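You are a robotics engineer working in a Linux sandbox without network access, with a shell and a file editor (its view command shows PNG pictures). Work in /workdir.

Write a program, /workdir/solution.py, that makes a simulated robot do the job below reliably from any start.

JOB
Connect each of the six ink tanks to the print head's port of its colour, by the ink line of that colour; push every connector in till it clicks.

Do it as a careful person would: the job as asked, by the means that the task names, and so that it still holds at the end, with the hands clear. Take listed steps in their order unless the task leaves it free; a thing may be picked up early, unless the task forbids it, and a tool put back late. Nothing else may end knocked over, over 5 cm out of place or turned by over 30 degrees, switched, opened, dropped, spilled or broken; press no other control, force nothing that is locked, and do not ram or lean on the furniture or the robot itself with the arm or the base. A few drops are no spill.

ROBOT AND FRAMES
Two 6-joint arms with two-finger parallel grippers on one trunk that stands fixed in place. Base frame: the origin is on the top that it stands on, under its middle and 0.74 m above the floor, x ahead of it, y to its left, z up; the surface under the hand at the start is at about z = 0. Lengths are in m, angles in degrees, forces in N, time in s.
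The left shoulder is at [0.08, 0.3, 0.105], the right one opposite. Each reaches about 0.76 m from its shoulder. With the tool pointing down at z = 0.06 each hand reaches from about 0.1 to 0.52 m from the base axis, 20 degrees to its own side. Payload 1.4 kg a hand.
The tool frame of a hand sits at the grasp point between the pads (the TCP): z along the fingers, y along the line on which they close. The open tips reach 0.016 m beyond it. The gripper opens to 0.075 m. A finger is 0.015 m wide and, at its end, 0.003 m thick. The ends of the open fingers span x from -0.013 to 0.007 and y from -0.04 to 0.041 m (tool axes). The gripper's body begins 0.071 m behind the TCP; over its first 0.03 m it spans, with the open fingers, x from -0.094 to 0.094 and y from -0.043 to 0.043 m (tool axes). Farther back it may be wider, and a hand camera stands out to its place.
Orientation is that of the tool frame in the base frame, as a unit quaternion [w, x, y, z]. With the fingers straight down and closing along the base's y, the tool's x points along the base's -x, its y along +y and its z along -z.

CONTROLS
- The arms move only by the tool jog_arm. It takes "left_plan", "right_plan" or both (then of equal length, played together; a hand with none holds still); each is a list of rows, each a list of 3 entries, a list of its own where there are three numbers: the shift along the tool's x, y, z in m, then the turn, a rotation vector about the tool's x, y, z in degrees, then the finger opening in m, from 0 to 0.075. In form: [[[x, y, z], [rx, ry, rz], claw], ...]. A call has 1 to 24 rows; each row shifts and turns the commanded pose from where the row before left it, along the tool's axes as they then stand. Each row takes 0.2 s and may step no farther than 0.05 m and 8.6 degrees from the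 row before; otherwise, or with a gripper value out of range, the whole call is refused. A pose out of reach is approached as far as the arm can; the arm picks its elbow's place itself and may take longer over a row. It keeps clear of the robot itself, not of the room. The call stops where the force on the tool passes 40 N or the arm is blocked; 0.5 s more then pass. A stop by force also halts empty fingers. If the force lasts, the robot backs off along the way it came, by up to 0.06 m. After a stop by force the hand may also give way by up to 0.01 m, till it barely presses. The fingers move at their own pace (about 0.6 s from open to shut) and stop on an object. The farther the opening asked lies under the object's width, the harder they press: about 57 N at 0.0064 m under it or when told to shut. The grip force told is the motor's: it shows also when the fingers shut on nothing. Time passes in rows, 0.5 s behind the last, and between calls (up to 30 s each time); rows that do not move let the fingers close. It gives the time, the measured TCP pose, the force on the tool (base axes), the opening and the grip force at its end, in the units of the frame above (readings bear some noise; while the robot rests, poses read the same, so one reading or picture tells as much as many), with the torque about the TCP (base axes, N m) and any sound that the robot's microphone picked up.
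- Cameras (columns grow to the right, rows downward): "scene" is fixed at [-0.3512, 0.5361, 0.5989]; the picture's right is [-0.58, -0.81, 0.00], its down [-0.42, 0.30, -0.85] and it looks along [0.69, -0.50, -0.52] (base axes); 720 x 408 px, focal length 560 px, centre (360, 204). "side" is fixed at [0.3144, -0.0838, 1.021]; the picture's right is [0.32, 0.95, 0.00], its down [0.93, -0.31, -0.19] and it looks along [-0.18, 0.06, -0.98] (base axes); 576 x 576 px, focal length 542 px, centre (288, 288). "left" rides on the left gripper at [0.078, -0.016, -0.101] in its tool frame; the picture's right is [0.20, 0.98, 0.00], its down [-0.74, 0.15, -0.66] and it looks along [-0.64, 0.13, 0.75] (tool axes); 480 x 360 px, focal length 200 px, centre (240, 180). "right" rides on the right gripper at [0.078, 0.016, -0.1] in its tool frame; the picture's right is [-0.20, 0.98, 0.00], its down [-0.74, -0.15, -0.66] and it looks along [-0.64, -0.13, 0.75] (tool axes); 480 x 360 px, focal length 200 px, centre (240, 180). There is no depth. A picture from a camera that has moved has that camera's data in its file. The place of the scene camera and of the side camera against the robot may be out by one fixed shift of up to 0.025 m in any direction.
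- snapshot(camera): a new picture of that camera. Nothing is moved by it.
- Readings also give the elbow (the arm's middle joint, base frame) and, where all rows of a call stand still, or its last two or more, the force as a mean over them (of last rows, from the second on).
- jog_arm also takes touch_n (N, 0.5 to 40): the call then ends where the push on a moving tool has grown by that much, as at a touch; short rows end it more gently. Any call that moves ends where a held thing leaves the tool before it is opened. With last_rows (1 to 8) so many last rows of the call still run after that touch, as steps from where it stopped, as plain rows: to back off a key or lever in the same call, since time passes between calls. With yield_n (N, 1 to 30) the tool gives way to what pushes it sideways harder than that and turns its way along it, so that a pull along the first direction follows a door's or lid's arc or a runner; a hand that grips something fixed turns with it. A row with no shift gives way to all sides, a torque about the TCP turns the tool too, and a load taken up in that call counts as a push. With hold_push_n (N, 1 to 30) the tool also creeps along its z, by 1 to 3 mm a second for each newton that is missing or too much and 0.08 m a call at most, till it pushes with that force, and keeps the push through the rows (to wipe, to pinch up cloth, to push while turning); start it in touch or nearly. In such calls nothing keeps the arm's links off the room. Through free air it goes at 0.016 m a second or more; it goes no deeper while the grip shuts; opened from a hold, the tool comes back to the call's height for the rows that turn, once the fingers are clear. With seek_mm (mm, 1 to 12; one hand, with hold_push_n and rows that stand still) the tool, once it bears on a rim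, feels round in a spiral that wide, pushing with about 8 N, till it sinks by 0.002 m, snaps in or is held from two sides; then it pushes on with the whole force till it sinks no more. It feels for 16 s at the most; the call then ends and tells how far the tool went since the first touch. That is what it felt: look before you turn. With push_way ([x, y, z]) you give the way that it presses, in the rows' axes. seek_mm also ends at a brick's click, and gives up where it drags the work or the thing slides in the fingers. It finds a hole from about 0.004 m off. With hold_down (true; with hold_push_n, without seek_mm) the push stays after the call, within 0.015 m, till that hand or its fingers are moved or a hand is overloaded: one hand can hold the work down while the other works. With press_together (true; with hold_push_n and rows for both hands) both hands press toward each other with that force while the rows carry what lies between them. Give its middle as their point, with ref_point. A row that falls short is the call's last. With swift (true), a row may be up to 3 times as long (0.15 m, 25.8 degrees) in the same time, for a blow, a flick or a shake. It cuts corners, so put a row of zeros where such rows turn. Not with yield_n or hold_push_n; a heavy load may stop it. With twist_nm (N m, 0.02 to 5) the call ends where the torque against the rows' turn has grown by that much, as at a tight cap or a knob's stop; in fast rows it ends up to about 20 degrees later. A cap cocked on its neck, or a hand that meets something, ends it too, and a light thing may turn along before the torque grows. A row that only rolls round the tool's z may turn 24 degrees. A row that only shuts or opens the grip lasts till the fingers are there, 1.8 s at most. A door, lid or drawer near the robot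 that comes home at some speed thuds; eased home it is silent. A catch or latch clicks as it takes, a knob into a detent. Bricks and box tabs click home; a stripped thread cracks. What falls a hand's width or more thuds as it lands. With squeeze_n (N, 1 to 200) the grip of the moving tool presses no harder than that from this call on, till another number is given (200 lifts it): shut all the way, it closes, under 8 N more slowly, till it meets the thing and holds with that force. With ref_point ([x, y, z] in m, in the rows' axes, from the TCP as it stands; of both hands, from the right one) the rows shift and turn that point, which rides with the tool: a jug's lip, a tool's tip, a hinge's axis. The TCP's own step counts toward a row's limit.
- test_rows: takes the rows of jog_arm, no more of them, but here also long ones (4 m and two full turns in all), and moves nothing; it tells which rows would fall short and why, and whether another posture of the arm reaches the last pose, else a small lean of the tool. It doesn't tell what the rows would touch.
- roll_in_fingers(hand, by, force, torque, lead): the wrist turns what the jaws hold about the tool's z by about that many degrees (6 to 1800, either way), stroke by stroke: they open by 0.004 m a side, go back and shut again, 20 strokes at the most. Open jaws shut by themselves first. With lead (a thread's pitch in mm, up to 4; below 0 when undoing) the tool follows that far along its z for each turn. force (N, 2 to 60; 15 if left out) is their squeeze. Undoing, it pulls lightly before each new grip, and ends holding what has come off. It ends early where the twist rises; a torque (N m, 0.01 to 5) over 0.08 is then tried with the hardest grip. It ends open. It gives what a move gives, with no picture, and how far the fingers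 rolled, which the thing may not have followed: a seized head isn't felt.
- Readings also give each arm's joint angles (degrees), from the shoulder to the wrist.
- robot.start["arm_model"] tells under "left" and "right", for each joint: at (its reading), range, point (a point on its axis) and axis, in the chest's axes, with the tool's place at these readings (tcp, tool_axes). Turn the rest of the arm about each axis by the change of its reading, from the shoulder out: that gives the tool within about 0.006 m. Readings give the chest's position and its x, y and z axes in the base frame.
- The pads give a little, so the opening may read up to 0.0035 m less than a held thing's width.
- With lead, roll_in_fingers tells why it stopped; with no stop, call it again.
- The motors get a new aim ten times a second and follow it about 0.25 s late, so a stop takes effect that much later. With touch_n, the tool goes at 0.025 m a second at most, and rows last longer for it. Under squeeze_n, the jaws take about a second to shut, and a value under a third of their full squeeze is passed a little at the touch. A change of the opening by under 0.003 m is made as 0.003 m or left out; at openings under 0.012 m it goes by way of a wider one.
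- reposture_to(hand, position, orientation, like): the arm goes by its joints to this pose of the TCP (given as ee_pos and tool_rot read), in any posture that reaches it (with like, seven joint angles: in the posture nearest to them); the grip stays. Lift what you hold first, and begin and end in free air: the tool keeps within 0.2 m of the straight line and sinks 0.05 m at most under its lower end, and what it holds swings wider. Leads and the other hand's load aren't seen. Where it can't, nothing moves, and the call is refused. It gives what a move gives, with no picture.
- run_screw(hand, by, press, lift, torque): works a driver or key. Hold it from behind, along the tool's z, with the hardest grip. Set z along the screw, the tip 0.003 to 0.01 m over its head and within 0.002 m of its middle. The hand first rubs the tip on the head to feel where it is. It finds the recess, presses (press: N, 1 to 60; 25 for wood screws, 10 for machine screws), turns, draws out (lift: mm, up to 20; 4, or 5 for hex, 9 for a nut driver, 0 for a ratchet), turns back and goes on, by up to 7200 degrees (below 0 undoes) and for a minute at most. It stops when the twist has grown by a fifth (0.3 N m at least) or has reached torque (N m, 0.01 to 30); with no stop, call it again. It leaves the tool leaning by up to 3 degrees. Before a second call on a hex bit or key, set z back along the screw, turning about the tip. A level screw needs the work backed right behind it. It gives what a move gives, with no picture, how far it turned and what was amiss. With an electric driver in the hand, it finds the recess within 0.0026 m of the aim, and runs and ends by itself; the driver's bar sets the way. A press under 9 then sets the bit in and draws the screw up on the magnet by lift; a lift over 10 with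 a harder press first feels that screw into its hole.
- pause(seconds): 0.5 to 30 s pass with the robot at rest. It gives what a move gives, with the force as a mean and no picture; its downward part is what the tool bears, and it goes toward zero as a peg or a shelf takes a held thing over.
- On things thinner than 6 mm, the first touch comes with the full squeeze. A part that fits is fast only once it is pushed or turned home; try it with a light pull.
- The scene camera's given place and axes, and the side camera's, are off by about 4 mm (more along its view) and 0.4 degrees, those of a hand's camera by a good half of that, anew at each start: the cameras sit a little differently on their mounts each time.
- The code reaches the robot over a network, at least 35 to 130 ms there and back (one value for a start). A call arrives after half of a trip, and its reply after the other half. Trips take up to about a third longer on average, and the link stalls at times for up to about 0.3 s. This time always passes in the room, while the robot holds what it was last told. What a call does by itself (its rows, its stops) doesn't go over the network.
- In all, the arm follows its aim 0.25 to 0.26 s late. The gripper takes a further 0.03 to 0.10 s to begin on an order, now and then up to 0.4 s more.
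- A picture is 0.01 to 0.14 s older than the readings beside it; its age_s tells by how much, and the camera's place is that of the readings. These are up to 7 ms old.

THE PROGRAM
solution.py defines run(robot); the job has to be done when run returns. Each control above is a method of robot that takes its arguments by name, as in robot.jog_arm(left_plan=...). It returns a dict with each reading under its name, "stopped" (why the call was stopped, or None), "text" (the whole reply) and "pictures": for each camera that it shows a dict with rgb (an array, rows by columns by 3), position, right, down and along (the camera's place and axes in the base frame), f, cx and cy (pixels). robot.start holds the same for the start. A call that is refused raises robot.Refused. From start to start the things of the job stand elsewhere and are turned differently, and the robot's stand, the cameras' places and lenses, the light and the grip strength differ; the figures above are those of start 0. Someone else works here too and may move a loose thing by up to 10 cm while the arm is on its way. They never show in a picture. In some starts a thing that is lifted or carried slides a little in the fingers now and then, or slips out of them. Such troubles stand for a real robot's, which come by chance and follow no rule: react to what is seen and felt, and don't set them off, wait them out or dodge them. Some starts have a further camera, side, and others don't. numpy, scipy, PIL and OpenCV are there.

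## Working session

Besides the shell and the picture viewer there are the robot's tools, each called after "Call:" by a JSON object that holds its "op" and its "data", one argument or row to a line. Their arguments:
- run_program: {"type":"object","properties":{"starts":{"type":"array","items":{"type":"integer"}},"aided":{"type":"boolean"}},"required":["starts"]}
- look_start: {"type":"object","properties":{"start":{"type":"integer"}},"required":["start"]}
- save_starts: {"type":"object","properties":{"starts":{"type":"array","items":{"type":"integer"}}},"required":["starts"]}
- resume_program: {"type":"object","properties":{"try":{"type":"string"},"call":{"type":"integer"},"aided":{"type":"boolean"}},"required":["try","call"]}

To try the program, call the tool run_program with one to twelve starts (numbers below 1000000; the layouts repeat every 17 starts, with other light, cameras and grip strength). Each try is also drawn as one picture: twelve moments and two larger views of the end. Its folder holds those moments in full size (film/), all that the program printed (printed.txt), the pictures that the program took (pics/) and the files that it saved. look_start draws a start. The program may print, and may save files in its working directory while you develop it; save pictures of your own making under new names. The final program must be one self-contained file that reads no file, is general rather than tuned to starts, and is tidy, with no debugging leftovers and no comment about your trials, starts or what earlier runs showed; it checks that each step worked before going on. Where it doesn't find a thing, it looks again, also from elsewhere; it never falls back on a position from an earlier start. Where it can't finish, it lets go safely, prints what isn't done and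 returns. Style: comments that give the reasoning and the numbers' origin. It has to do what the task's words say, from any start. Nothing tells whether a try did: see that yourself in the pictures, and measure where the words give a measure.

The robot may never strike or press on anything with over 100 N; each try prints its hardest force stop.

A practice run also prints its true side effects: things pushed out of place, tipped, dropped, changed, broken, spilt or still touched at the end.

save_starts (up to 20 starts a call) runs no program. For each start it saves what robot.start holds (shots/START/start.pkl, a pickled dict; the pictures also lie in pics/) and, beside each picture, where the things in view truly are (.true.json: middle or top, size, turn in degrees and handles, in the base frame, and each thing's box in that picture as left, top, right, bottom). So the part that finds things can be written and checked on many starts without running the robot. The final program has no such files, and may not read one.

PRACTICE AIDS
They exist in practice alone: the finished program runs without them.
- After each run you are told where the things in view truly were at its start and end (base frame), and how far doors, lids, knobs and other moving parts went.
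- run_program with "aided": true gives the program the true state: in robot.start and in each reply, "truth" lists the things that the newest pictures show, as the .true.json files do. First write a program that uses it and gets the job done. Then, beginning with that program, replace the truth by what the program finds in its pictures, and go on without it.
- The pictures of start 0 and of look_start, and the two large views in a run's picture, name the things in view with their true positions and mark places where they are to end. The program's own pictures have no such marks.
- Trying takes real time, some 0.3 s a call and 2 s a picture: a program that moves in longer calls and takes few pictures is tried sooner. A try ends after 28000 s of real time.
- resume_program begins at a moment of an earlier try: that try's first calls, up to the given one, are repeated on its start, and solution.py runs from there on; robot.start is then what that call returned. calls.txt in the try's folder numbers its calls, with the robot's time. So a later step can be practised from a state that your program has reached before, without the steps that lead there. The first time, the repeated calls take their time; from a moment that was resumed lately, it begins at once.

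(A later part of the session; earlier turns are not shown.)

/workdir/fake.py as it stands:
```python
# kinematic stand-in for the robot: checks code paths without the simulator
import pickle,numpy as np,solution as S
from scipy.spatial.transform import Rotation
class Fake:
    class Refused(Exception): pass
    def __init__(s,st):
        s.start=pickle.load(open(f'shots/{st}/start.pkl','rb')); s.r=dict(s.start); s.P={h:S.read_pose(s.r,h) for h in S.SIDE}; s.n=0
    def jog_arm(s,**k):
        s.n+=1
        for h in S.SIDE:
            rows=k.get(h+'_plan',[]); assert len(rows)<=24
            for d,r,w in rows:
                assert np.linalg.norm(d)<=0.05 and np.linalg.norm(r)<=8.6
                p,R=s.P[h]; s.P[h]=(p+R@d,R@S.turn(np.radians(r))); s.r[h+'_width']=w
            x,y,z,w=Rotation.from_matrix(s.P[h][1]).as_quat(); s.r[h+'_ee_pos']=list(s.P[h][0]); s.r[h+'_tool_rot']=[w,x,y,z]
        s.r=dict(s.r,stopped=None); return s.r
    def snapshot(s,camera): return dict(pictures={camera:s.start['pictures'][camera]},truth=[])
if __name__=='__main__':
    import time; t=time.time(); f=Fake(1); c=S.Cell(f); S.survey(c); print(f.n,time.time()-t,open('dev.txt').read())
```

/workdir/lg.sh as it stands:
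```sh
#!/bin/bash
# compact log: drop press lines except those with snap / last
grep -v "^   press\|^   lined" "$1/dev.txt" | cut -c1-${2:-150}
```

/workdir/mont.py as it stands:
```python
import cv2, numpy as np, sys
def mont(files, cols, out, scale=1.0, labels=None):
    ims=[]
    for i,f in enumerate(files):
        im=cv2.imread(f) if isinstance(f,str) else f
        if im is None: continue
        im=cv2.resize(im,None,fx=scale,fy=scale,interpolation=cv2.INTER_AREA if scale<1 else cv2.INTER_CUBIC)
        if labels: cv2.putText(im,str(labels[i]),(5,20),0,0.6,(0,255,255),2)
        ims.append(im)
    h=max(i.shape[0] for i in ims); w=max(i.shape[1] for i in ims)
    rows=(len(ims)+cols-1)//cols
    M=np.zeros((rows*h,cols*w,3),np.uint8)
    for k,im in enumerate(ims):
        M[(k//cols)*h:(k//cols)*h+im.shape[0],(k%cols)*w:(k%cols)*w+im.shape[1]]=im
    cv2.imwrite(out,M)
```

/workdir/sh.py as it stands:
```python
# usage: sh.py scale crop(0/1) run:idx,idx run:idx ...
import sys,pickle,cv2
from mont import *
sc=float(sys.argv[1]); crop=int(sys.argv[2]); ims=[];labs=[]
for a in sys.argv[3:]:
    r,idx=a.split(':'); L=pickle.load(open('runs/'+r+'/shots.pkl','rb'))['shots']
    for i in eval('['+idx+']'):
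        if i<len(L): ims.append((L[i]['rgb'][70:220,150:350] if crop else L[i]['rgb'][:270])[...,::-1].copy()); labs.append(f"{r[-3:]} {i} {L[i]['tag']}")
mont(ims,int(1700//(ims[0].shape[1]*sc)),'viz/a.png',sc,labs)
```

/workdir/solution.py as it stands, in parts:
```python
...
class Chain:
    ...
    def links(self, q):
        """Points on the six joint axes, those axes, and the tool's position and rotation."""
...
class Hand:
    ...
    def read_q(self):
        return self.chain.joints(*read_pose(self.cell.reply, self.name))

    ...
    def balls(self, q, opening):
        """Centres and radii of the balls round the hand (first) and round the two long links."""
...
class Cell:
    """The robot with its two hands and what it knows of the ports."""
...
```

Call:
{"op": "run_program", "data": {
  "starts": [1,4,12,13,3,6],
  "aided": true
}}

```text
start 1: the program ran to its end; ended at 899 s after 535 calls; force stops 3, the hardest at 47 N; side effects: none; picture: runs/011_start1/film.png
truly, at the start (base frame, m): yellow ink line middle [0.164, -0.073, 0.003]; yellow connector middle [0.18, 0.179, 0.008], turned -4.0 degrees; yellow connector middle [0.147, -0.326, 0.008], turned -4.0 degrees; green ink line middle [0.339, 0.146, 0.004]; green connector middle [0.322, 0.398, 0.008], turned 4.0 degrees; green connector middle [0.372, -0.104, 0.008], turned 14.0 degrees; cyan ink line middle [0.255, 0.087, 0.003]; cyan connector middle [0.266, 0.34, 0.008], turned -3.0 degrees; cyan connector middle [0.244, -0.165, 0.008], turned -3.0 degrees; orange ink line middle [0.292, 0.008, 0.004]; orange connector middle [0.279, 0.26, 0.008], turned 3.0 degrees; orange connector middle [0.303, -0.243, 0.008], turned -6.0 degrees; black ink line middle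 [0.292, -0.051, 0.003]; black connector middle [0.325, 0.2, 0.008], turned -7.0 degrees; black connector middle [0.266, -0.301, 0.008], turned 0.0 degrees; magenta ink line middle [0.347, 0.019, 0.003]
truly, at the end (base frame, m): yellow ink line middle [0.386, -0.021, 0.038]; yellow connector middle [0.428, 0.187, 0.04], turned -88.0 degrees; yellow connector middle [0.428, -0.188, 0.04], turned 91.0 degrees; green ink line middle [0.33, -0.07, 0.017]; green connector middle [0.428, 0.05, 0.04], turned -91.0 degrees; green connector middle [0.426, -0.234, 0.04], turned 90.0 degrees; cyan ink line middle [0.344, 0.089, 0.017]; cyan connector middle [0.427, 0.28, 0.04], turned -90.0 degrees; cyan connector middle [0.428, -0.096, 0.04], turned 89.0 degrees; orange ink line middle [0.339, -0.093, 0.022]; orange connector middle [0.428, 0.096, 0.04], turned -89.0 degrees; orange connector middle [0.428, -0.28, 0.04], turned 89.0 degrees; black ink line middle [0.344, -0.027, 0.025]; black connector middle [0.428, 0.142, 0.04], turned -90.0 degrees; black connector middle [0.426, -0.142, 0.04], turned 90.0 degrees; magenta ink line middle [0.324, 0.067, 0.018]
plugged 12 t 898.8

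start 4: the program ran to its end; ended at 741 s after 478 calls; force stops 0; side effects: none; picture: runs/011_start4/film.png
truly, at the start (base frame, m): yellow ink line middle [0.176, -0.165, 0.003]; yellow connector middle [0.173, 0.088, 0.008], turned 1.0 degrees; yellow connector middle [0.18, -0.418, 0.008], turned 1.0 degrees; green ink line middle [0.194, -0.022, 0.003]; green connector middle [0.168, 0.23, 0.008], turned 6.0 degrees; green connector middle [0.219, -0.274, 0.008], turned 6.0 degrees; cyan ink line middle [0.26, -0.106, 0.003]; cyan connector middle [0.27, 0.146, 0.008], turned -9.0 degrees; cyan connector middle [0.259, -0.359, 0.008], turned -1.0 degrees; orange ink line middle [0.276, 0.008, 0.003]; orange connector middle [0.251, 0.26, 0.008], turned 6.0 degrees; orange connector middle [0.3, -0.244, 0.008], turned 6.0 degrees; black ink line middle [0.337, -0.064, 0.003]; black connector middle [0.332, 0.189, 0.008], turned 1.0 degrees; black connector middle [0.341, -0.317, 0.008], turned 1.0 degrees; magenta ink line middle [0.373, -0.025, 0.003]
truly, at the end (base frame, m): yellow ink line middle [0.342, -0.05, 0.026]; yellow connector middle [0.428, 0.138, 0.04], turned -90.0 degrees; yellow connector middle [0.428, -0.238, 0.04], turned 89.0 degrees; green ink line middle [0.324, -0.131, 0.02]; green connector middle [0.428, 0.0, 0.04], turned -90.0 degrees; green connector middle [0.428, -0.284, 0.04], turned 90.0 degrees; cyan ink line middle [0.339, 0.042, 0.026]; cyan connector middle [0.427, 0.23, 0.04], turned -89.0 degrees; cyan connector middle [0.427, -0.146, 0.04], turned 90.0 degrees; orange ink line middle [0.338, -0.142, 0.025]; orange connector middle [0.428, 0.046, 0.041], turned -89.0 degrees; orange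 connector middle [0.428, -0.33, 0.04], turned 89.0 degrees; black ink line middle [0.315, -0.047, 0.015]; black connector middle [0.426, 0.092, 0.04], turned -90.0 degrees; black connector middle [0.428, -0.192, 0.04], turned 90.0 degrees; magenta ink line middle [0.314, 0.042, 0.016]
plugged 12 t 740.8

start 12: the program ran to its end; ended at 624 s after 436 calls; force stops 0; side effects: none; picture: runs/011_start12/film.png
truly, at the start (base frame, m): yellow ink line middle [0.151, -0.253, 0.003]; yellow connector middle [0.199, -0.004, 0.008], turned -11.0 degrees; yellow connector middle [0.102, -0.501, 0.008], turned -11.0 degrees; green ink line middle [0.214, -0.112, 0.003]; green connector middle [0.207, 0.141, 0.008], turned 2.0 degrees; green connector middle [0.222, -0.365, 0.008], turned 2.0 degrees; cyan ink line middle [0.297, -0.296, 0.003]; cyan connector middle [0.261, -0.046, 0.008], turned 4.0 degrees; cyan connector middle [0.333, -0.546, 0.008], turned 8.0 degrees; orange ink line middle [0.277, -0.19, 0.004]; orange connector middle [0.271, 0.062, 0.008], turned 5.0 degrees; orange connector middle [0.295, -0.438, 0.008], turned 20.0 degrees; black ink line middle [0.315, -0.279, 0.004]; black connector middle [0.339, -0.028, 0.008], turned -1.0 degrees; black connector middle [0.278, -0.527, 0.008], turned -1.0 degrees; magenta ink line middle [0.356, -0.189, 0.003]
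truly, at the end (base frame, m): yellow ink line middle [0.341, -0.201, 0.022]; yellow connector middle [0.428, -0.012, 0.04], turned -89.0 degrees; yellow connector middle [0.427, -0.388, 0.04], turned 90.0 degrees; green ink line middle [0.315, -0.285, 0.016]; green connector middle [0.428, -0.15, 0.04], turned -90.0 degrees; green connector middle [0.427, -0.434, 0.04], turned 90.0 degrees; cyan ink line middle [0.35, -0.119, 0.029]; cyan connector middle [0.428, 0.08, 0.041], turned -64.0 degrees; cyan connector middle [0.428, -0.296, 0.04], turned 90.0 degrees; orange ink line middle [0.3, -0.301, 0.014]; orange connector middle [0.26, -0.055, 0.008], turned 4.0 degrees; orange connector middle [0.428, -0.48, 0.04], turned 89.0 degrees; black ink line middle [0.315, -0.198, 0.017]; black connector middle [0.428, -0.058, 0.04], turned -90.0 degrees; black connector middle [0.427, -0.342, 0.04], turned 90.0 degrees; magenta ink line middle [0.314, -0.11, 0.016]
plugged 11 t 624.3

start 13: the program ran to its end; ended at 809 s after 501 calls; force stops 1, the hardest at 49 N; side effects: none; picture: runs/011_start13/film.png
truly, at the start (base frame, m): yellow ink line middle [0.173, 0.097, 0.003]; yellow connector middle [0.162, 0.35, 0.008], turned 3.0 degrees; yellow connector middle [0.184, -0.156, 0.008], turned 3.0 degrees; green ink line middle [0.237, 0.074, 0.003]; green connector middle [0.238, 0.327, 0.008], turned 0.0 degrees; green connector middle [0.237, -0.179, 0.008], turned 0.0 degrees; cyan ink line middle [0.309, -0.107, 0.004]; cyan connector middle [0.275, 0.141, 0.008], turned -2.0 degrees; cyan connector middle [0.346, -0.356, 0.008], turned 5.0 degrees; orange ink line middle [0.283, 0.04, 0.003]; orange connector middle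 [0.288, 0.293, 0.008], turned -1.0 degrees; orange connector middle [0.277, -0.213, 0.008], turned -1.0 degrees; black ink line middle [0.308, -0.059, 0.003]; black connector middle [0.326, 0.193, 0.008], turned 0.0 degrees; black connector middle [0.286, -0.311, 0.008], turned -1.0 degrees; magenta ink line middle [0.344, 0.017, 0.003]
truly, at the end (base frame, m): yellow ink line middle [0.344, 0.014, 0.031]; yellow connector middle [0.427, 0.188, 0.04], turned -91.0 degrees; yellow connector middle [0.428, -0.188, 0.04], turned 90.0 degrees; green ink line middle [0.314, -0.09, 0.019]; green connector middle [0.428, 0.05, 0.04], turned -90.0 degrees; green connector middle [0.428, -0.234, 0.04], turned 90.0 degrees; cyan ink line middle [0.346, 0.077, 0.029]; cyan connector middle [0.428, 0.28, 0.04], turned 90.0 degrees; cyan connector middle [0.427, -0.096, 0.04], turned -91.0 degrees; orange ink line middle [0.347, -0.08, 0.024]; orange connector middle [0.428, 0.096, 0.04], turned -90.0 degrees; orange connector middle [0.428, -0.28, 0.04], turned 90.0 degrees; black ink line middle [0.33, 0.014, 0.019]; black connector middle [0.428, 0.142, 0.04], turned -91.0 degrees; black connector middle [0.428, -0.142, 0.04], turned 90.0 degrees; magenta ink line middle [0.316, 0.102, 0.016]
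plugged 12 t 809.3

start 3: the program ran to its end; ended at 979 s after 646 calls; force stops 1, the hardest at 40 N; side effects: none; picture: runs/011_start3/film.png
truly, at the start (base frame, m): yellow ink line middle [0.162, -0.032, 0.003]; yellow connector middle [0.179, 0.221, 0.008], turned -4.0 degrees; yellow connector middle [0.146, -0.284, 0.008], turned -4.0 degrees; green ink line middle [0.211, -0.029, 0.003]; green connector middle [0.213, 0.224, 0.008], turned 0.0 degrees; green connector middle [0.21, -0.282, 0.008], turned 0.0 degrees; cyan ink line middle [0.289, -0.102, 0.003]; cyan connector middle [0.275, 0.151, 0.008], turned 3.0 degrees; cyan connector middle [0.306, -0.354, 0.008], turned 3.0 degrees; orange ink line middle [0.301, 0.017, 0.003]; orange connector middle [0.295, 0.269, 0.008], turned 0.0 degrees; orange connector middle [0.28, -0.232, 0.008], turned -19.0 degrees; black ink line middle [0.355, -0.095, 0.003]; black connector middle [0.354, 0.158, 0.008], turned 0.0 degrees; black connector middle [0.357, -0.348, 0.008], turned 0.0 degrees; magenta ink line middle [0.366, 0.022, 0.003]
truly, at the end (base frame, m): yellow ink line middle [0.339, -0.001, 0.029]; yellow connector middle [0.427, 0.188, 0.04], turned -90.0 degrees; yellow connector middle [0.428, -0.188, 0.04], turned 90.0 degrees; green ink line middle [0.316, -0.092, 0.015]; green connector middle [0.428, 0.05, 0.04], turned -90.0 degrees; green connector middle [0.428, -0.234, 0.04], turned 89.0 degrees; cyan ink line middle [0.339, 0.09, 0.023]; cyan connector middle [0.428, 0.28, 0.04], turned -89.0 degrees; cyan connector middle [0.427, -0.096, 0.04], turned 89.0 degrees; orange ink line middle [0.337, -0.093, 0.023]; orange connector middle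 [0.427, 0.096, 0.04], turned -89.0 degrees; orange connector middle [0.427, -0.28, 0.04], turned 89.0 degrees; black ink line middle [0.331, -0.019, 0.018]; black connector middle [0.428, 0.142, 0.04], turned -90.0 degrees; black connector middle [0.428, -0.142, 0.04], turned 90.0 degrees; magenta ink line middle [0.329, 0.083, 0.018]
plugged 12 t 978.6

start 6: the program ran to its end; ended at 875 s after 551 calls; force stops 0; side effects: none; picture: runs/011_start6/film.png
truly, at the start (base frame, m): yellow ink line middle [0.236, -0.166, 0.003]; yellow connector middle [0.221, 0.086, 0.008], turned 9.0 degrees; yellow connector middle [0.234, -0.419, 0.008], turned -1.0 degrees; green ink line middle [0.187, -0.02, 0.003]; green connector middle [0.161, 0.232, 0.008], turned 6.0 degrees; green connector middle [0.212, -0.271, 0.008], turned 6.0 degrees; cyan ink line middle [0.254, -0.042, 0.003]; cyan connector middle [0.243, 0.211, 0.008], turned 4.0 degrees; cyan connector middle [0.262, -0.295, 0.008], turned 2.0 degrees; orange ink line middle [0.321, 0.091, 0.003]; orange connector middle [0.346, 0.343, 0.008], turned -5.0 degrees; orange connector middle [0.273, -0.156, 0.008], turned -18.0 degrees; black ink line middle [0.313, -0.122, 0.003]; black connector middle [0.34, 0.129, 0.008], turned -4.0 degrees; black connector middle [0.274, -0.372, 0.008], turned -8.0 degrees; magenta ink line middle [0.355, -0.029, 0.003]
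truly, at the end (base frame, m): yellow ink line middle [0.343, -0.05, 0.019]; yellow connector middle [0.428, 0.138, 0.04], turned -89.0 degrees; yellow connector middle [0.428, -0.238, 0.04], turned 89.0 degrees; green ink line middle [0.314, -0.14, 0.016]; green connector middle [0.428, 0.0, 0.04], turned -90.0 degrees; green connector middle [0.427, -0.284, 0.04], turned 90.0 degrees; cyan ink line middle [0.344, 0.036, 0.017]; cyan connector middle [0.427, 0.23, 0.04], turned -89.0 degrees; cyan connector middle [0.428, -0.146, 0.04], turned 89.0 degrees; orange ink line middle [0.341, -0.142, 0.023]; orange connector middle [0.428, 0.046, 0.04], turned -90.0 degrees; orange connector middle [0.428, -0.33, 0.04], turned 89.0 degrees; black ink line middle [0.318, -0.043, 0.013]; black connector middle [0.427, 0.092, 0.04], turned -90.0 degrees; black connector middle [0.428, -0.192, 0.04], turned 90.0 degrees; magenta ink line middle [0.326, 0.045, 0.015]
plugged 12 t 875.2
```

```bash
cd /workdir; ./lg.sh runs/011_start12 170 | grep -v "^   held\|^   down"
```

```text
boxes [ 0.4364 -0.0283  0.0198  0.4422 -0.358   0.0147] 12 loose
 choose magenta cost 2.4 [0.3433 0.0685] 92 box 0 right [ 0. 43.] None tangle 0.0 dist 1.4 t 67.2 # 16
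   sight True [0.3448 0.0677] 92 [0.92 0.71] moved 1.8
   grip 0.0139
 PLUGGED magenta 0 t 106.7
 choose magenta cost 2.3 [ 0.354  -0.3964] -79 box 1 right [ 0. 43.] None tangle 0.0 dist 2.3 t 114.2 # 20
   sight True [ 0.3538 -0.3979] -80 [0.9  0.63] moved 1.5
   grip 0.0146
 PLUGGED magenta 1 t 166.7
 choose green cost 3.2 [ 0.2244 -0.3622] -88 box 1 right [ 0. 43.] None tangle 0.0 dist 3.2 t 168.6 # 24
   sight True [ 0.2222 -0.3611] -88 [0.9  0.65] moved 2.5
   grip 0.0139
 PLUGGED green 1 t 205.6
 choose yellow cost 2.5 [ 0.1065 -0.4992] -100 box 1 right [ 0. 43.] None tangle 0.0 dist 2.5 t 213.8 # 28
   sight True [ 0.1057 -0.4999] -99 [0.93 0.65] moved 1.0
   grip 0.0141
 PLUGGED yellow 1 t 247.0
 choose orange cost 3.9 [ 0.2982 -0.4359] -69 box 1 right [ 0. 43.] None tangle 0.4 dist 2.2 t 254.3 # 32
   sight True [ 0.2976 -0.434 ] -70 [0.95 0.67] moved 2.0
   grip 0.0137
 PLUGGED orange 1 t 284.3
 choose black cost 1.5 [ 0.336  -0.0259] 90 box 0 right [ 0. 43.] None tangle 0.2 dist 0.8 t 292.3 # 36
   sight True [ 0.3387 -0.0234] 90 [0.93 0.7 ] moved 3.7
   grip 0.0137
 PLUGGED black 0 t 325.0
 choose black cost 0.5 [ 0.2852 -0.4922] -92 box 1 right [ 0. 43.] None tangle 0.0 dist 0.5 t 354.6 # 46
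   sight True [ 0.2816 -0.4894] -92 [0.94 0.62] moved 4.6
   grip 0.0146
 PLUGGED black 1 t 382.1
 choose cyan cost 5.8 [ 0.3379 -0.5391] -81 box 1 right [ 0. 43.] None tangle 0.0 dist 5.8 t 384.0 # 49
   sight True [ 0.3365 -0.5393] -81 [0.91 0.65] moved 1.5
   grip 0.0137
 PLUGGED cyan 1 t 413.2
 choose yellow cost 8.4 [0.1965 0.0135] 92 box 0 right [16. 43.] None tangle 0.0 dist 6.7 t 420.2 # 53
   sight True [0.1966 0.0218] 92 [0.88 0.47] moved 8.3
   grip 0.0139
 PLUGGED yellow 0 t 453.1
 choose green cost 6.9 [ 0.2169 -0.009 ] 99 box 0 right [ 0. 43.] None tangle 0.6 dist 4.7 t 455.0 # 56
   sight True [ 0.2225 -0.0083] 92 [0.93 0.72] moved 5.6
   grip 0.0137
 PLUGGED green 0 t 485.4
 pull orange [ 0.2628 -0.055   0.0075] None
 pull orange [ 0.2592 -0.056   0.0075] None
 pull orange [ 0.2595 -0.0557  0.0075] None
 pull orange [ 0.2596 -0.0553  0.0075] None
 pull orange [ 0.2594 -0.0562  0.0075] None
 pull orange [ 0.2599 -0.0557  0.0075] None
 pull orange [ 0.2598 -0.0559  0.0075] None
 pull orange [ 0.2595 -0.0555  0.0075] None
 pull orange [ 0.2596 -0.0554  0.0075] None
 pull orange [ 0.2597 -0.0559  0.0075] None
 pull orange [ 0.2596 -0.0558  0.0075] None
 pull orange [ 0.2598 -0.0562  0.0075] None
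 pull orange [ 0.2596 -0.0555  0.0075] None
 pull orange [ 0.2594 -0.056   0.0075] None
 pull orange [ 0.2597 -0.0556  0.0075] None
 choose cyan cost 1.6 [ 0.2428 -0.0435] 87 box 0 right [ 0. 43.] None tangle 0.0 dist 0.6 t 556.7 # 88
   sight True [ 0.2427 -0.0381] 89 [0.91 0.66] moved 5.4
   grip 0.0137
 PLUGGED cyan 0 t 585.1
```

```bash
cd /workdir && for s in 1 13 3; do echo == $s; grep -B14 -A10 "STOP" runs/011_start$s/dev.txt | cut -c1-170; done
```

```text
== 1
   press [9.  0.  0.5] 0.0 -> [ 4.9 -0.  -1.1] yt [ 0.1 43.6] F [-7.9, 3.4, 3.0] 
   press [ 6.4 -0.  -0.6] 3.0 -> [ 4.8  0.4 -1.1] yt [ 0.4 44.5] F [-3.9, -2.3, 3.6] 
   press [ 6.3 -0.  -0.6] 6.0 -> [ 6.   0.5 -1.5] yt [ 0.7 45. ] F [-9.4, 5.2, -3.4] 
   press [ 7.5 -0.  -0.6] 9.0 -> [ 7.5  0.9 -1.3] yt [ 1.  45.1] F [-13.8, 7.5, -2.8] 
   press [ 9.  -0.  -0.6] 12.0 -> [ 8.6  1.7 -1.7] yt [ 1.2 45.1] F [-18.3, 2.9, -3.0] 
   press [10.1 -0.  -0.6] 15.0 -> [ 9.2  2.6 -1.7] yt [ 1.3 45.3] F [-21.4, 1.4, -1.7] 
   press [10.7 -0.  -0.6] 18.0 -> [ 9.1  2.6 -2.5] yt [ 1.4 45.5] F [-24.2, 5.1, -0.5] 
   press [10.6 -0.  -0.6] 21.0 -> [12.6  2.8 -0.8] yt [ 1.8 46.1] F [-21.5, 1.8, -1.9] snap
   press [12.6 -0.  -0.6] 0.0 -> [13.6 -0.7  0.7] yt [ 0.8 44.9] F [0.3, -1.0, 0.4] 
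 PLUGGED green 0 t 630.2
 choose green cost 4.7 [ 0.3389 -0.118 ] -81 box 1 right [0. 0.] (array([ 0.34 , -0.268]), -75) tangle 1.0 dist 0.3 t 644.3 # 59
   sight True [ 0.3407 -0.1213] -81 [0.79 0.74] moved 3.8
   down [ 4.4  1.1 -1.1] 
   grip 0.015
   STOP stopped in row 10 (right hand): the force on the tool passed its limit at 47 N (the readings are from after the stop); t {'stops so far': '1, the hardest at 47 N'
   go failed right [ 0.3392 -0.2651  0.081 ] [-75.   0.] False stopped in row 10 (right hand): the force on the tool passed its limit at 47 N (the readings are from after
   down [13.7  7.2 13.7] stopped in row 5 (right hand): the force on the tool changed by as muc
 choose green cost 4.2 [ 0.3585 -0.1705] -81 box 1 right [0. 0.] (array([ 0.32  , -0.2605]), -75) tangle 1.0 dist 0.2 t 671.9 # 61
   sight True [ 0.36   -0.1737] -81 [0.83 0.7 ] moved 3.5
   down [ 2.6  2.  -0.3] 
   grip 0.014
   STOP stopped in row 7 (right hand): the force on the tool passed its limit at 47 N (the readings are from after the stop); th {'stops so far': '2, the hardest at 47 N'
   go failed right [ 0.3192 -0.2576  0.081 ] [-75.   0.] False stopped in row 7 (right hand): the force on the tool passed its limit at 47 N (the readings are from after 
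   down [4.1 2.3 2.2] 
 choose green cost 4.2 [ 0.3483 -0.1805] -84 box 1 right [0. 0.] (array([ 0.34  , -0.2705]), -75) tangle 1.0 dist 0.3 t 700.3 # 63
   sight True [ 0.3497 -0.1841] -84 [0.81 0.7 ] moved 3.9
   down [3.1 2.2 0. ] 
   grip 0.014
   STOP stopped in row 8 (right hand): the force on the tool passed its limit at 42 N (the readings are from after the stop); th {'stops so far': '3, the hardest at 47 N'
   go failed right [ 0.3392 -0.2676  0.081 ] [-75.   0.] False stopped in row 8 (right hand): the force on the tool passed its limit at 42 N (the readings are from after 
   down [3.4 2.2 1.9] 
 choose green cost 4.3 [ 0.3445 -0.1954] -88 box 1 right [0. 0.] (array([ 0.34  , -0.3154]), -90) tangle 1.0 dist 0.3 t 729.4 # 65
   sight True [ 0.3467 -0.1989] -88 [0.75 0.74] moved 4.1
   down [ 0.5  0.1 -0.1] 
   grip 0.0138
   down [-0.2 -0.6  0.1] 
 choose green cost 1.1 [ 0.341  -0.3121] -92 box 1 right [ 8. 43.] None tangle 0.0 dist 0.3 t 753.4 # 67
   sight True [ 0.3394 -0.3214] -89 [0.74 0.5 ] moved 9.4
   down [-0.   0.1 -0. ] 
== 13
   held [ 0.4  0.7 13.6] tilt 43.7 c 0.59 rings 6 bias [ 0.   0.6 -0.1] place [-19.4   3.5   1.5] w 0.014
   lined [-7.8  0.6  1.1]
   press [9.  0.  0.5] 0.0 -> [ 7.1 -0.3 -0.2] yt [-1.1 43.1] F [-6.7, -0.3, 0.2] 
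   press [ 8.6 -0.2 -0.1] 3.0 -> [ 8.5 -0.2 -0.3] yt [-1.3 43.6] F [-7.8, -0.9, 1.0] 
   press [10.  -0.2 -0.1] 6.0 -> [ 9.  -0.3 -0.1] yt [-1.3 43.8] F [-12.4, -0.6, -3.3] 
   press [10.5 -0.2 -0.1] 9.0 -> [ 9.8 -0.2 -0.5] yt [-1.5 44.1] F [-10.6, -0.5, 2.4] 
   press [11.3 -0.2 -0.1] 12.0 -> [11.8 -0.4 -0.4] yt [-1.6 44.3] F [-13.5, -0.5, -2.4] 
   press [13.3 -0.2 -0.1] 15.0 -> [14.1 -0.4 -0.2] yt [-1.9 44.8] F [-14.4, -0.4, 2.3] snap
   press [14.1 -0.2 -0.1] 0.0 -> [13.9  1.2  0. ] yt [-1.1 43.7] F [1.4, 0.6, 0.8] 
 PLUGGED yellow 1 t 441.9
 choose magenta cost 6.3 [ 0.3445 -0.2063] -82 box 1 left [ 0. 43.] None tangle 0.0 dist 2.3 t 455.6 # 47
   sight True [ 0.3414 -0.206 ] -82 [0.75 0.71] moved 3.1
   down [ 0.5 -2.   0.9] 
   grip 0.014
   STOP stopped in row 8 (left hand): the force on the tool passed its limit at 49 N (the readings are from after the stop); the {'stops so far': '1, the hardest at 49 N'
   go failed left [ 0.3681 -0.061   0.0835] [-2. 44.] False stopped in row 8 (left hand): the force on the tool passed its limit at 49 N (the readings are from after the 
   put down (array([ 0.36  , -0.1769,  0.0075]), np.float64(-1.0471975511965976))
   go miss 45.4 [-1.1, 7.9, -0.9]
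   down [2.1 4.2 4.3] stopped in row 4 (left hand): the force on the tool changed by as much
 choose magenta cost 6.3 [ 0.3348 -0.1244] -46 box 1 right [ 0. 43.] None tangle 1.0 dist 2.3 t 496.2 # 49
   sight False [ 0.3355 -0.1273] -43 [0.75 0.3 ] moved 2.9
   down [ 1.5 -0.3  4.5] stopped in row 4 (right hand): the force on the tool changed by as muc
   grip 0.0147
   held [ 4.5  2.3 16.7] tilt 45.6 c 0.61 rings 9 bias [-0.7  0.4 -0.3] place [-39.1   2.9  29.9] w 0.0147
   held [ 5.1  2.  16.8] tilt 47.9 c 0.60 rings 8 bias [-0.6  0.6 -0.1] place [-18.2   1.4   1.1] w 0.0147
== 3
   grip 0.0138
   held [ 1.4 -3.2 11.2] tilt 43.3 c 0.55 rings 6 bias [0.6 0.5 0.2] place [-41.3  -3.2  32.5] w 0.0137
   held [ 2.8 -2.7  8.5] tilt 44.1 c 0.55 rings 6 bias [0.6 0.8 0.5] place [-19.    1.9   3.4] w 0.0137
   lined [-5.4  0.7  0.7]
   press [9.  0.  0.5] 0.0 -> [ 8.  -0.3 -0.8] yt [ 1.3 43.8] F [-5.4, -1.3, -0.1] 
   press [ 9.5 -0.2 -0.4] 3.0 -> [10.5 -0.8 -0.8] yt [ 1.6 44.3] F [-7.4, -1.1, -1.5] 
   press [12.  -0.2 -0.4] 6.0 -> [13.  -1.1 -1.1] yt [ 1.6 44.5] F [-12.5, -1.5, -1.3] 
   press [14.5 -0.2 -0.4] 9.0 -> [16.  -0.8 -0.7] yt [ 1.4 44.7] F [-12.1, -2.9, -5.7] 
   press [17.5 -0.2 -0.4] 12.0 -> [17.3 -1.2 -0.8] yt [ 1.4 44.7] F [-13.4, -0.6, -0.4] snap
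   press [17.3 -0.2 -0.4] 0.0 -> [17.2 -0.6 -0.8] yt [ 1.9 43.7] F [-0.1, 2.0, 2.6] 
 PLUGGED green 1 t 203.6
 choose magenta cost 5.7 [ 0.3588 -0.1801] -68 box 1 right [180.   0.] (array([ 0.36  , -0.1501]), -60) tangle 1.0 dist 2.2 t 205.5 # 27
   sight True [ 0.3604 -0.1738] -68 [0.94 0.74] moved 6.4
   down [ 0.4  1.4 -0.1] 
   STOP stopped in row 1 (right hand): the force on the tool passed its limit at 40 N (the readings are from after the stop); th {'stops so far': '1, the hardest at 40 N'
   grip 0.0117
 choose black cost 5.7 [ 0.3584 -0.3374] -88 box 1 right [ 0. 43.] None tangle 0.0 dist 5.7 t 229.2 # 29
   sight True [ 0.3528 -0.3353] -88 [0.93 0.64] moved 6.0
   down [-0.1 -0.2  0.7] 
   grip 0.0137
   held [-0.3 -2.1 15.1] tilt 43.8 c 0.65 rings 7 bias [ 0.9 -0.9 -0.3] place [-35.3  -4.1  32.1] w 0.0137
   held [ 0.  -1.9 14.9] tilt 44.6 c 0.60 rings 6 bias [0.3 0.8 0. ] place [-17.4   1.6   3.2] w 0.0137
   lined [-4.5 -0.3  0.6]
   press [9.  0.  0.5] 0.0 -> [ 6.2  0.3 -0.2] yt [ 1.7 44.1] F [-6.0, -1.4, 1.4] 
   press [ 7.7  0.1 -0.1] 3.0 -> [6.2 0.2 0.3] yt [ 1.5 44.8] F [-2.0, 3.1, 1.9] 
   press [ 7.7  0.1 -0.1] 6.0 -> [6.5 0.  0.5] yt [ 1.5 45. ] F [-2.3, 1.7, -1.3] 
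   press [ 8.   0.1 -0.1] 9.0 -> [8.6 0.5 1.8] yt [ 1.3 45.4] F [-8.7, -4.1, -4.6] 
   press [10.1  0.1 -0.1] 12.0 -> [10.6 -0.3  1.6] yt [ 1.1 45.5] F [-17.0, -1.8, -4.4] 
   press [12.1  0.1 -0.1] 15.0 -> [11.6 -0.7  1.4] yt [ 1.2 45.5] F [-24.2, -4.3, -4.2] 
   press [13.1  0.1 -0.1] 18.0 -> [11.9 -1.1  1.5] yt [ 1.1 45.7] F [-22.2, -0.6, -3.1] 
   press [13.4  0.1 -0.1] 21.0 -> [15.6 -0.9  1.5] yt [ 0.9 46.1] F [-25.3, -3.0, -0.4] snap
   press [15.6  0.1 -0.1] 0.0 -> [14.4  2.   1.3] yt [ 2.  44.8] F [-1.8, -0.2, -0.3] 
 PLUGGED black 1 t 267.2
 choose black cost 4.9 [0.3276 0.1892] 103 box 0 left [180.   0.] (array([0.36  , 0.1892]), 90) tangle 1.0 dist 0.3 t 281.8 # 34
   sight True [0.3284 0.1883] 101 [0.78 0.51] moved 1.1
   down [ 0.3 -0.5  0. ] 
   grip 0.0143
   STOP stopped in row 2 (left hand): the arm was blocked; the commanded pose is now the measured one {'the left forearm leant on something, up to 23 N': '', 'stops so fa
   down [18.7 -8.9 26.2] stopped in row 4 (left hand): the arm was blocked (forearm on somethin
 choose orange cost 3.7 [0.2782 0.2738] 91 box 0 right [ 0. 43.] None tangle 0.0 dist 2.5 t 312.3 # 36
   sight True [0.2796 0.2798] 91 [0.93 0.71] moved 6.2
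   down [-0.4 -0.2 -2.3] 
   grip 0.0138
   held [-1.9 -2.7 13. ] tilt 43.7 c 0.58 rings 10 bias [-0.7  0.4 -0.9] place [-35.3   1.3  32.1] w 0.0138
   held [-1.4 -2.7 12.5] tilt 44.2 c 0.58 rings 9 bias [-0.1  0.7 -0.2] place [-17.8  -2.7   5.3] w 0.0138
   lined [-5.6 -1.3 -1.2]
   press [9.  0.  0.5] 0.0 -> [ 6.5 -0.2 -0.4] yt [ 2.3 43.3] F [-5.6, -5.8, 0.0] 
   press [ 8.  -0.1 -0.2] 3.0 -> [ 7.2 -0.3 -0.1] yt [ 2.  43.6] F [-7.3, -6.7, -1.3] 
```

```bash
cd /workdir && python3 sh.py 1.15 0 011_start1:58,59,60,61,62,63,64,65,66 && ls runs/011_start1 runs/011_start1/film && grep -n "" runs/011_start1/calls.txt | sed -n 1,5p
```

```text
runs/011_start1:
calls.txt
dev.txt
film
film.png
pics
printed.txt
shots.pkl
solution.py

runs/011_start1/film:
00_0s.png
01_37s.png
02_62s.png
03_119s.png
04_157s.png
05_223s.png
06_282s.png
07_399s.png
08_495s.png
09_679s.png
10_801s.png
11_899s.png
1:1 1.3 s jog_arm
2:2 3.1 s jog_arm
3:3 6.5 s jog_arm
4:4 7.8 s jog_arm
5:5 7.9 s snapshot
```

View /workdir/viz/a.png

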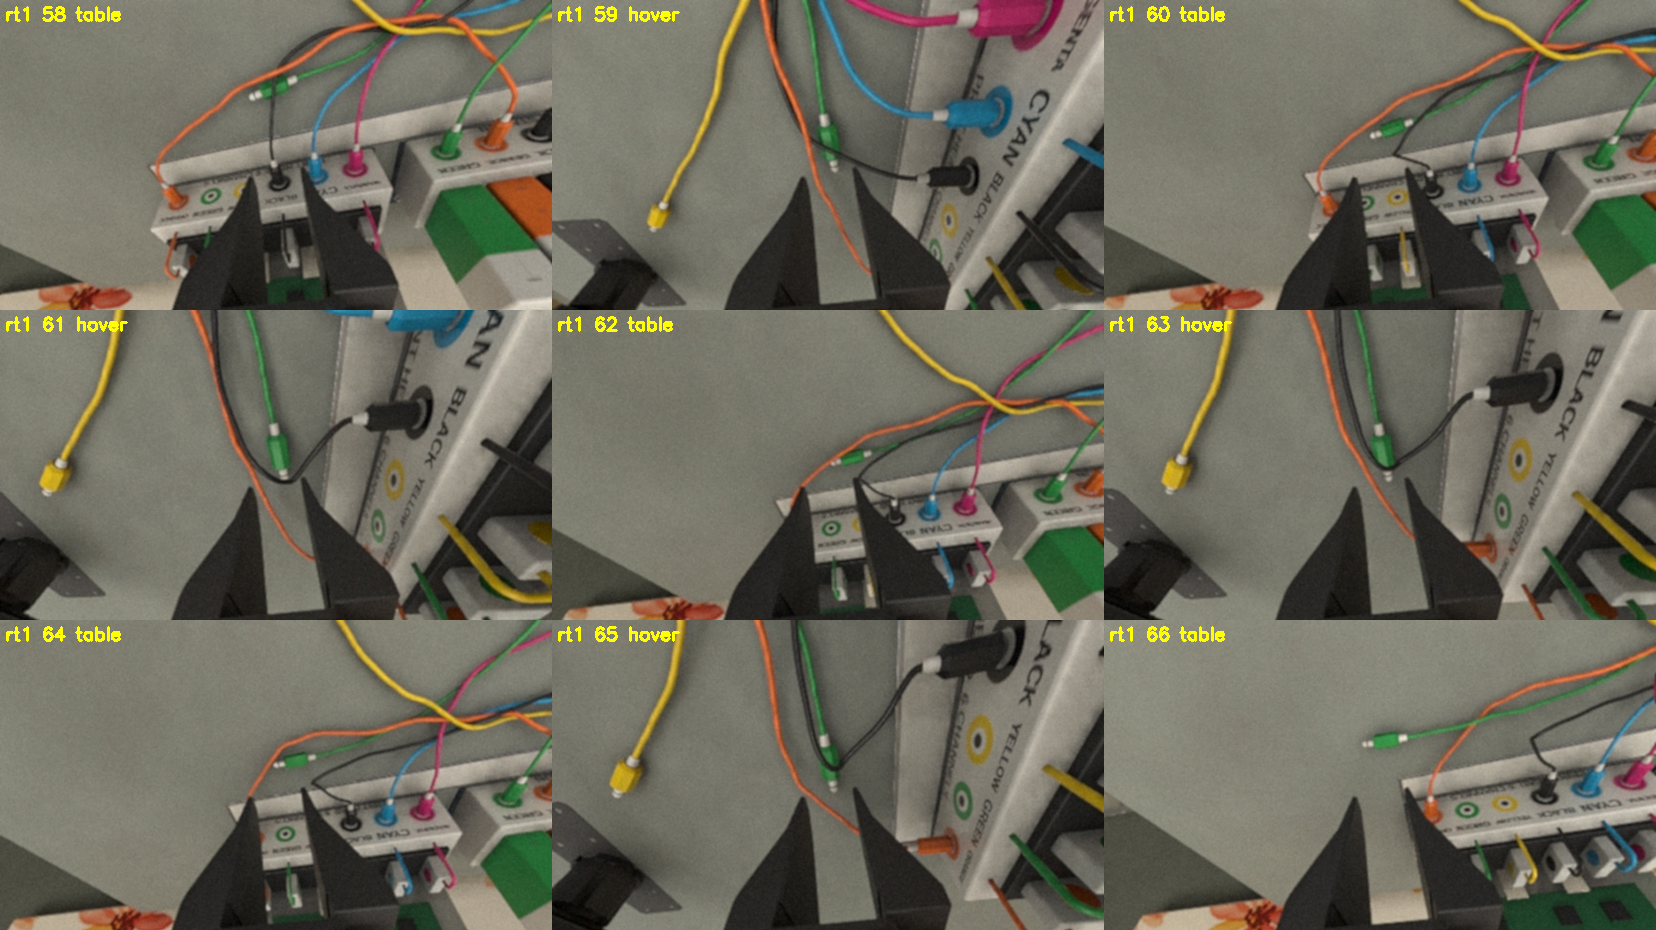

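```bash
cd /workdir && grep "STOP" runs/011_start3/dev.txt | cut -c1-400; python3 sh.py 1.15 0 011_start3:27,28,34,35 011_start13:47,48 && ls runs/011_start3/film; grep -n "^1[0-9][0-9] \|^2[0-2][0-9] " runs/011_start3/calls.txt | awk '$2>281 && $2<313' | cut -c1-150
```

```text
   STOP stopped in row 1 (right hand): the force on the tool passed its limit at 40 N (the readings are from after the stop); th {'stops so far': '1, the hardest at 40 N'}
   STOP stopped in row 2 (left hand): the arm was blocked; the commanded pose is now the measured one {'the left forearm leant on something, up to 23 N': '', 'stops so far': '2, the hardest at 40 N'}
00_0s.png
01_38s.png
02_63s.png
03_114s.png
04_179s.png
05_228s.png
06_312s.png
07_388s.png
08_546s.png
09_755s.png
10_841s.png
11_979s.png
177:177 281.8 s jog_arm
178:178 281.8 s snapshot
179:179 291.6 s jog_arm
180:180 292.8 s jog_arm
181:181 292.9 s snapshot
182:182 294.2 s jog_arm
183:183 295.7 s jog_arm
184:184 296.7 s jog_arm
185:185 297.6 s jog_arm
186:186 298.6 s jog_arm
187:187 300.2 s jog_arm
188:188 301.3 s jog_arm
189:189 302.0 s jog_arm
190:190 302.8 s jog_arm
191:191 303.6 s jog_arm
192:192 304.8 s jog_arm
193:193 306.1 s jog_arm
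194:194 307.3 s jog_arm
195:195 312.3 s jog_arm
196:196 312.3 s snapshot
```

View /workdir/viz/a.png

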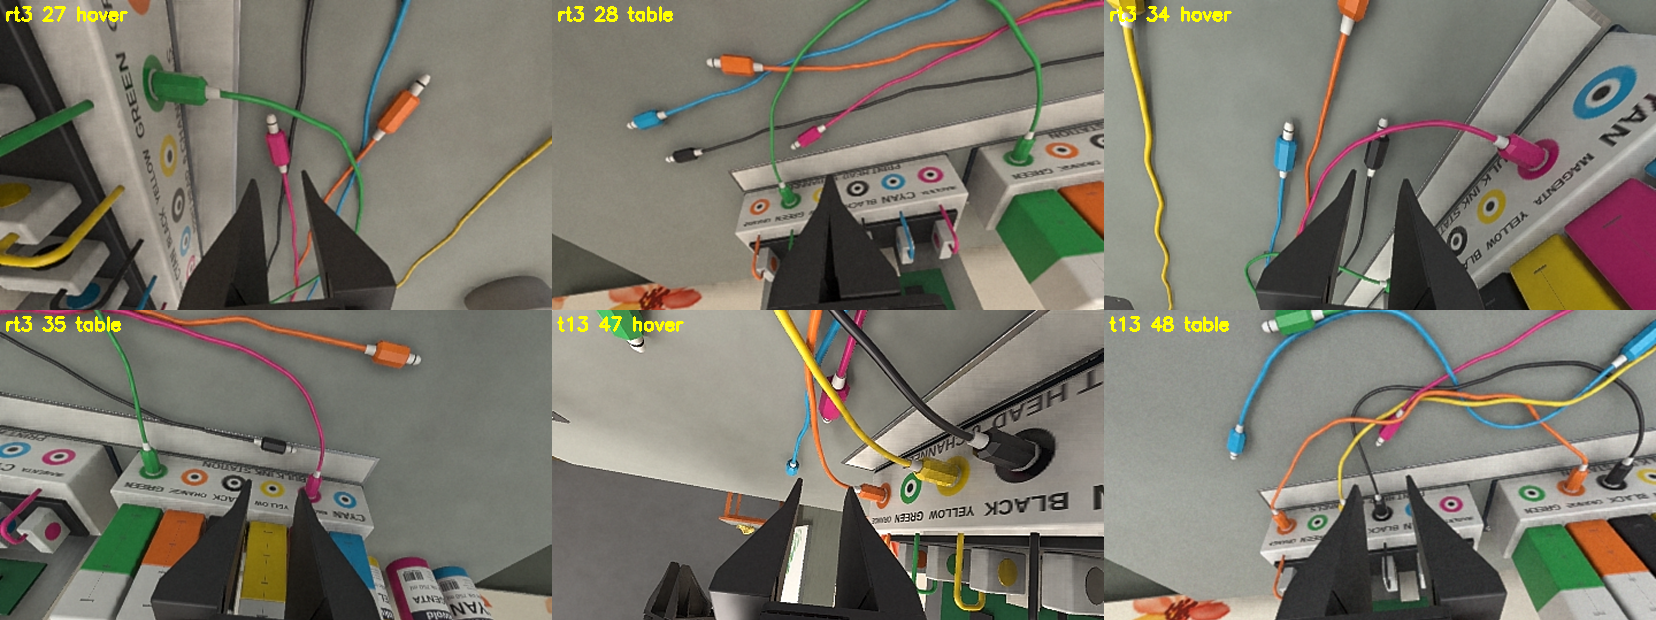

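View /workdir/runs/011_start3/film.png

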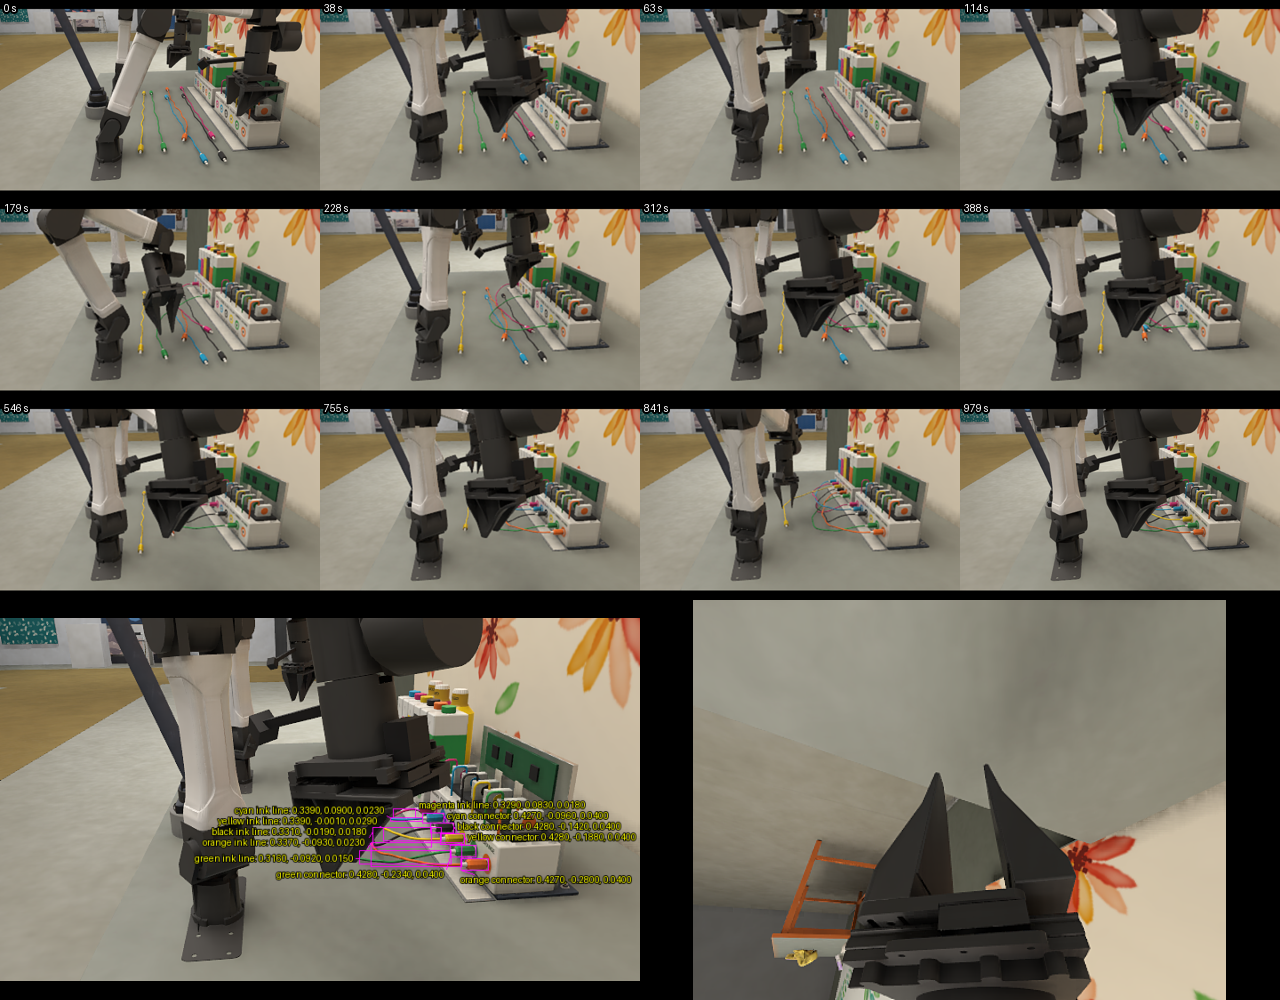

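```bash
cd /workdir && cat > t15.py <<'E'
import solution as M, numpy as np, cv2, pickle
from fake import Fake
ims=[]
for st,cam,hand in [(0,'side','left'),(0,'side','right'),(0,'scene','left'),(0,'scene','right'),(3,'scene','left'),(3,'scene','right')]:
    f=Fake(st); c=M.Cell(f); h=c.hands[hand]; p=f.start['pictures'][cam]
    R=np.array([p['right'],p['down'],p['along']]); o=np.array(p['position'])
    def pr(x): l=R@(x-o); return np.array([p['cx'],p['cy']])+p['f']*l[:2]/l[2], p['f']/l[2]
    q=h.read_q(); pts,axes,pos,rot=h.chain.links(q); cs,rs=h.balls(q,0.075)
    S=3; im=cv2.resize(np.ascontiguousarray(p['rgb'][...,::-1]).astype(np.uint8),None,fx=S,fy=S,interpolation=cv2.INTER_CUBIC)
    for x,r in zip(cs,rs):
        u,k=pr(x); cv2.circle(im,tuple((u*S).astype(int).tolist()),int(r*k*S),(0,255,0),1)
    for d in np.arange(-0.1,0.101,0.02):
        u,k=pr(pts[4]+d*axes[4]); cv2.circle(im,tuple((u*S).astype(int).tolist()),3,(0,0,255) if d>0.001 else (255,0,0),-1)
    u,k=pr(pts[4]); im=cv2.getRectSubPix(im,(560,560),tuple((u*S).tolist())); ims.append(im)
    print(pts[4],axes[4],h.chain.tcp,h.chain.palm)
cv2.imwrite('viz/a.png',np.vstack([np.hstack(ims[:3]),np.hstack(ims[3:])]))
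E
python3 t15.py
```

```text
[0.3512 0.2988 0.2911] [-1.      0.0031 -0.004 ] [0.0439 0.     0.1662] 0.07402561618126322
[ 0.4426 -0.2986  0.2974] [-1.     -0.0044 -0.006 ] [0.044  0.     0.1663] 0.07400843612230366
[0.3512 0.2988 0.2911] [-1.      0.0031 -0.004 ] [0.0439 0.     0.1662] 0.07402561618126322
[ 0.4426 -0.2986  0.2974] [-1.     -0.0044 -0.006 ] [0.044  0.     0.1663] 0.07400843612230366
[0.3513 0.2984 0.2984] [-1.      0.0054 -0.008 ] [0.044  0.     0.1664] 0.07401271053262998
[ 0.4415 -0.2983  0.2976] [-1.     -0.0045 -0.006 ] [0.044  0.     0.1662] 0.07407764843409732
```

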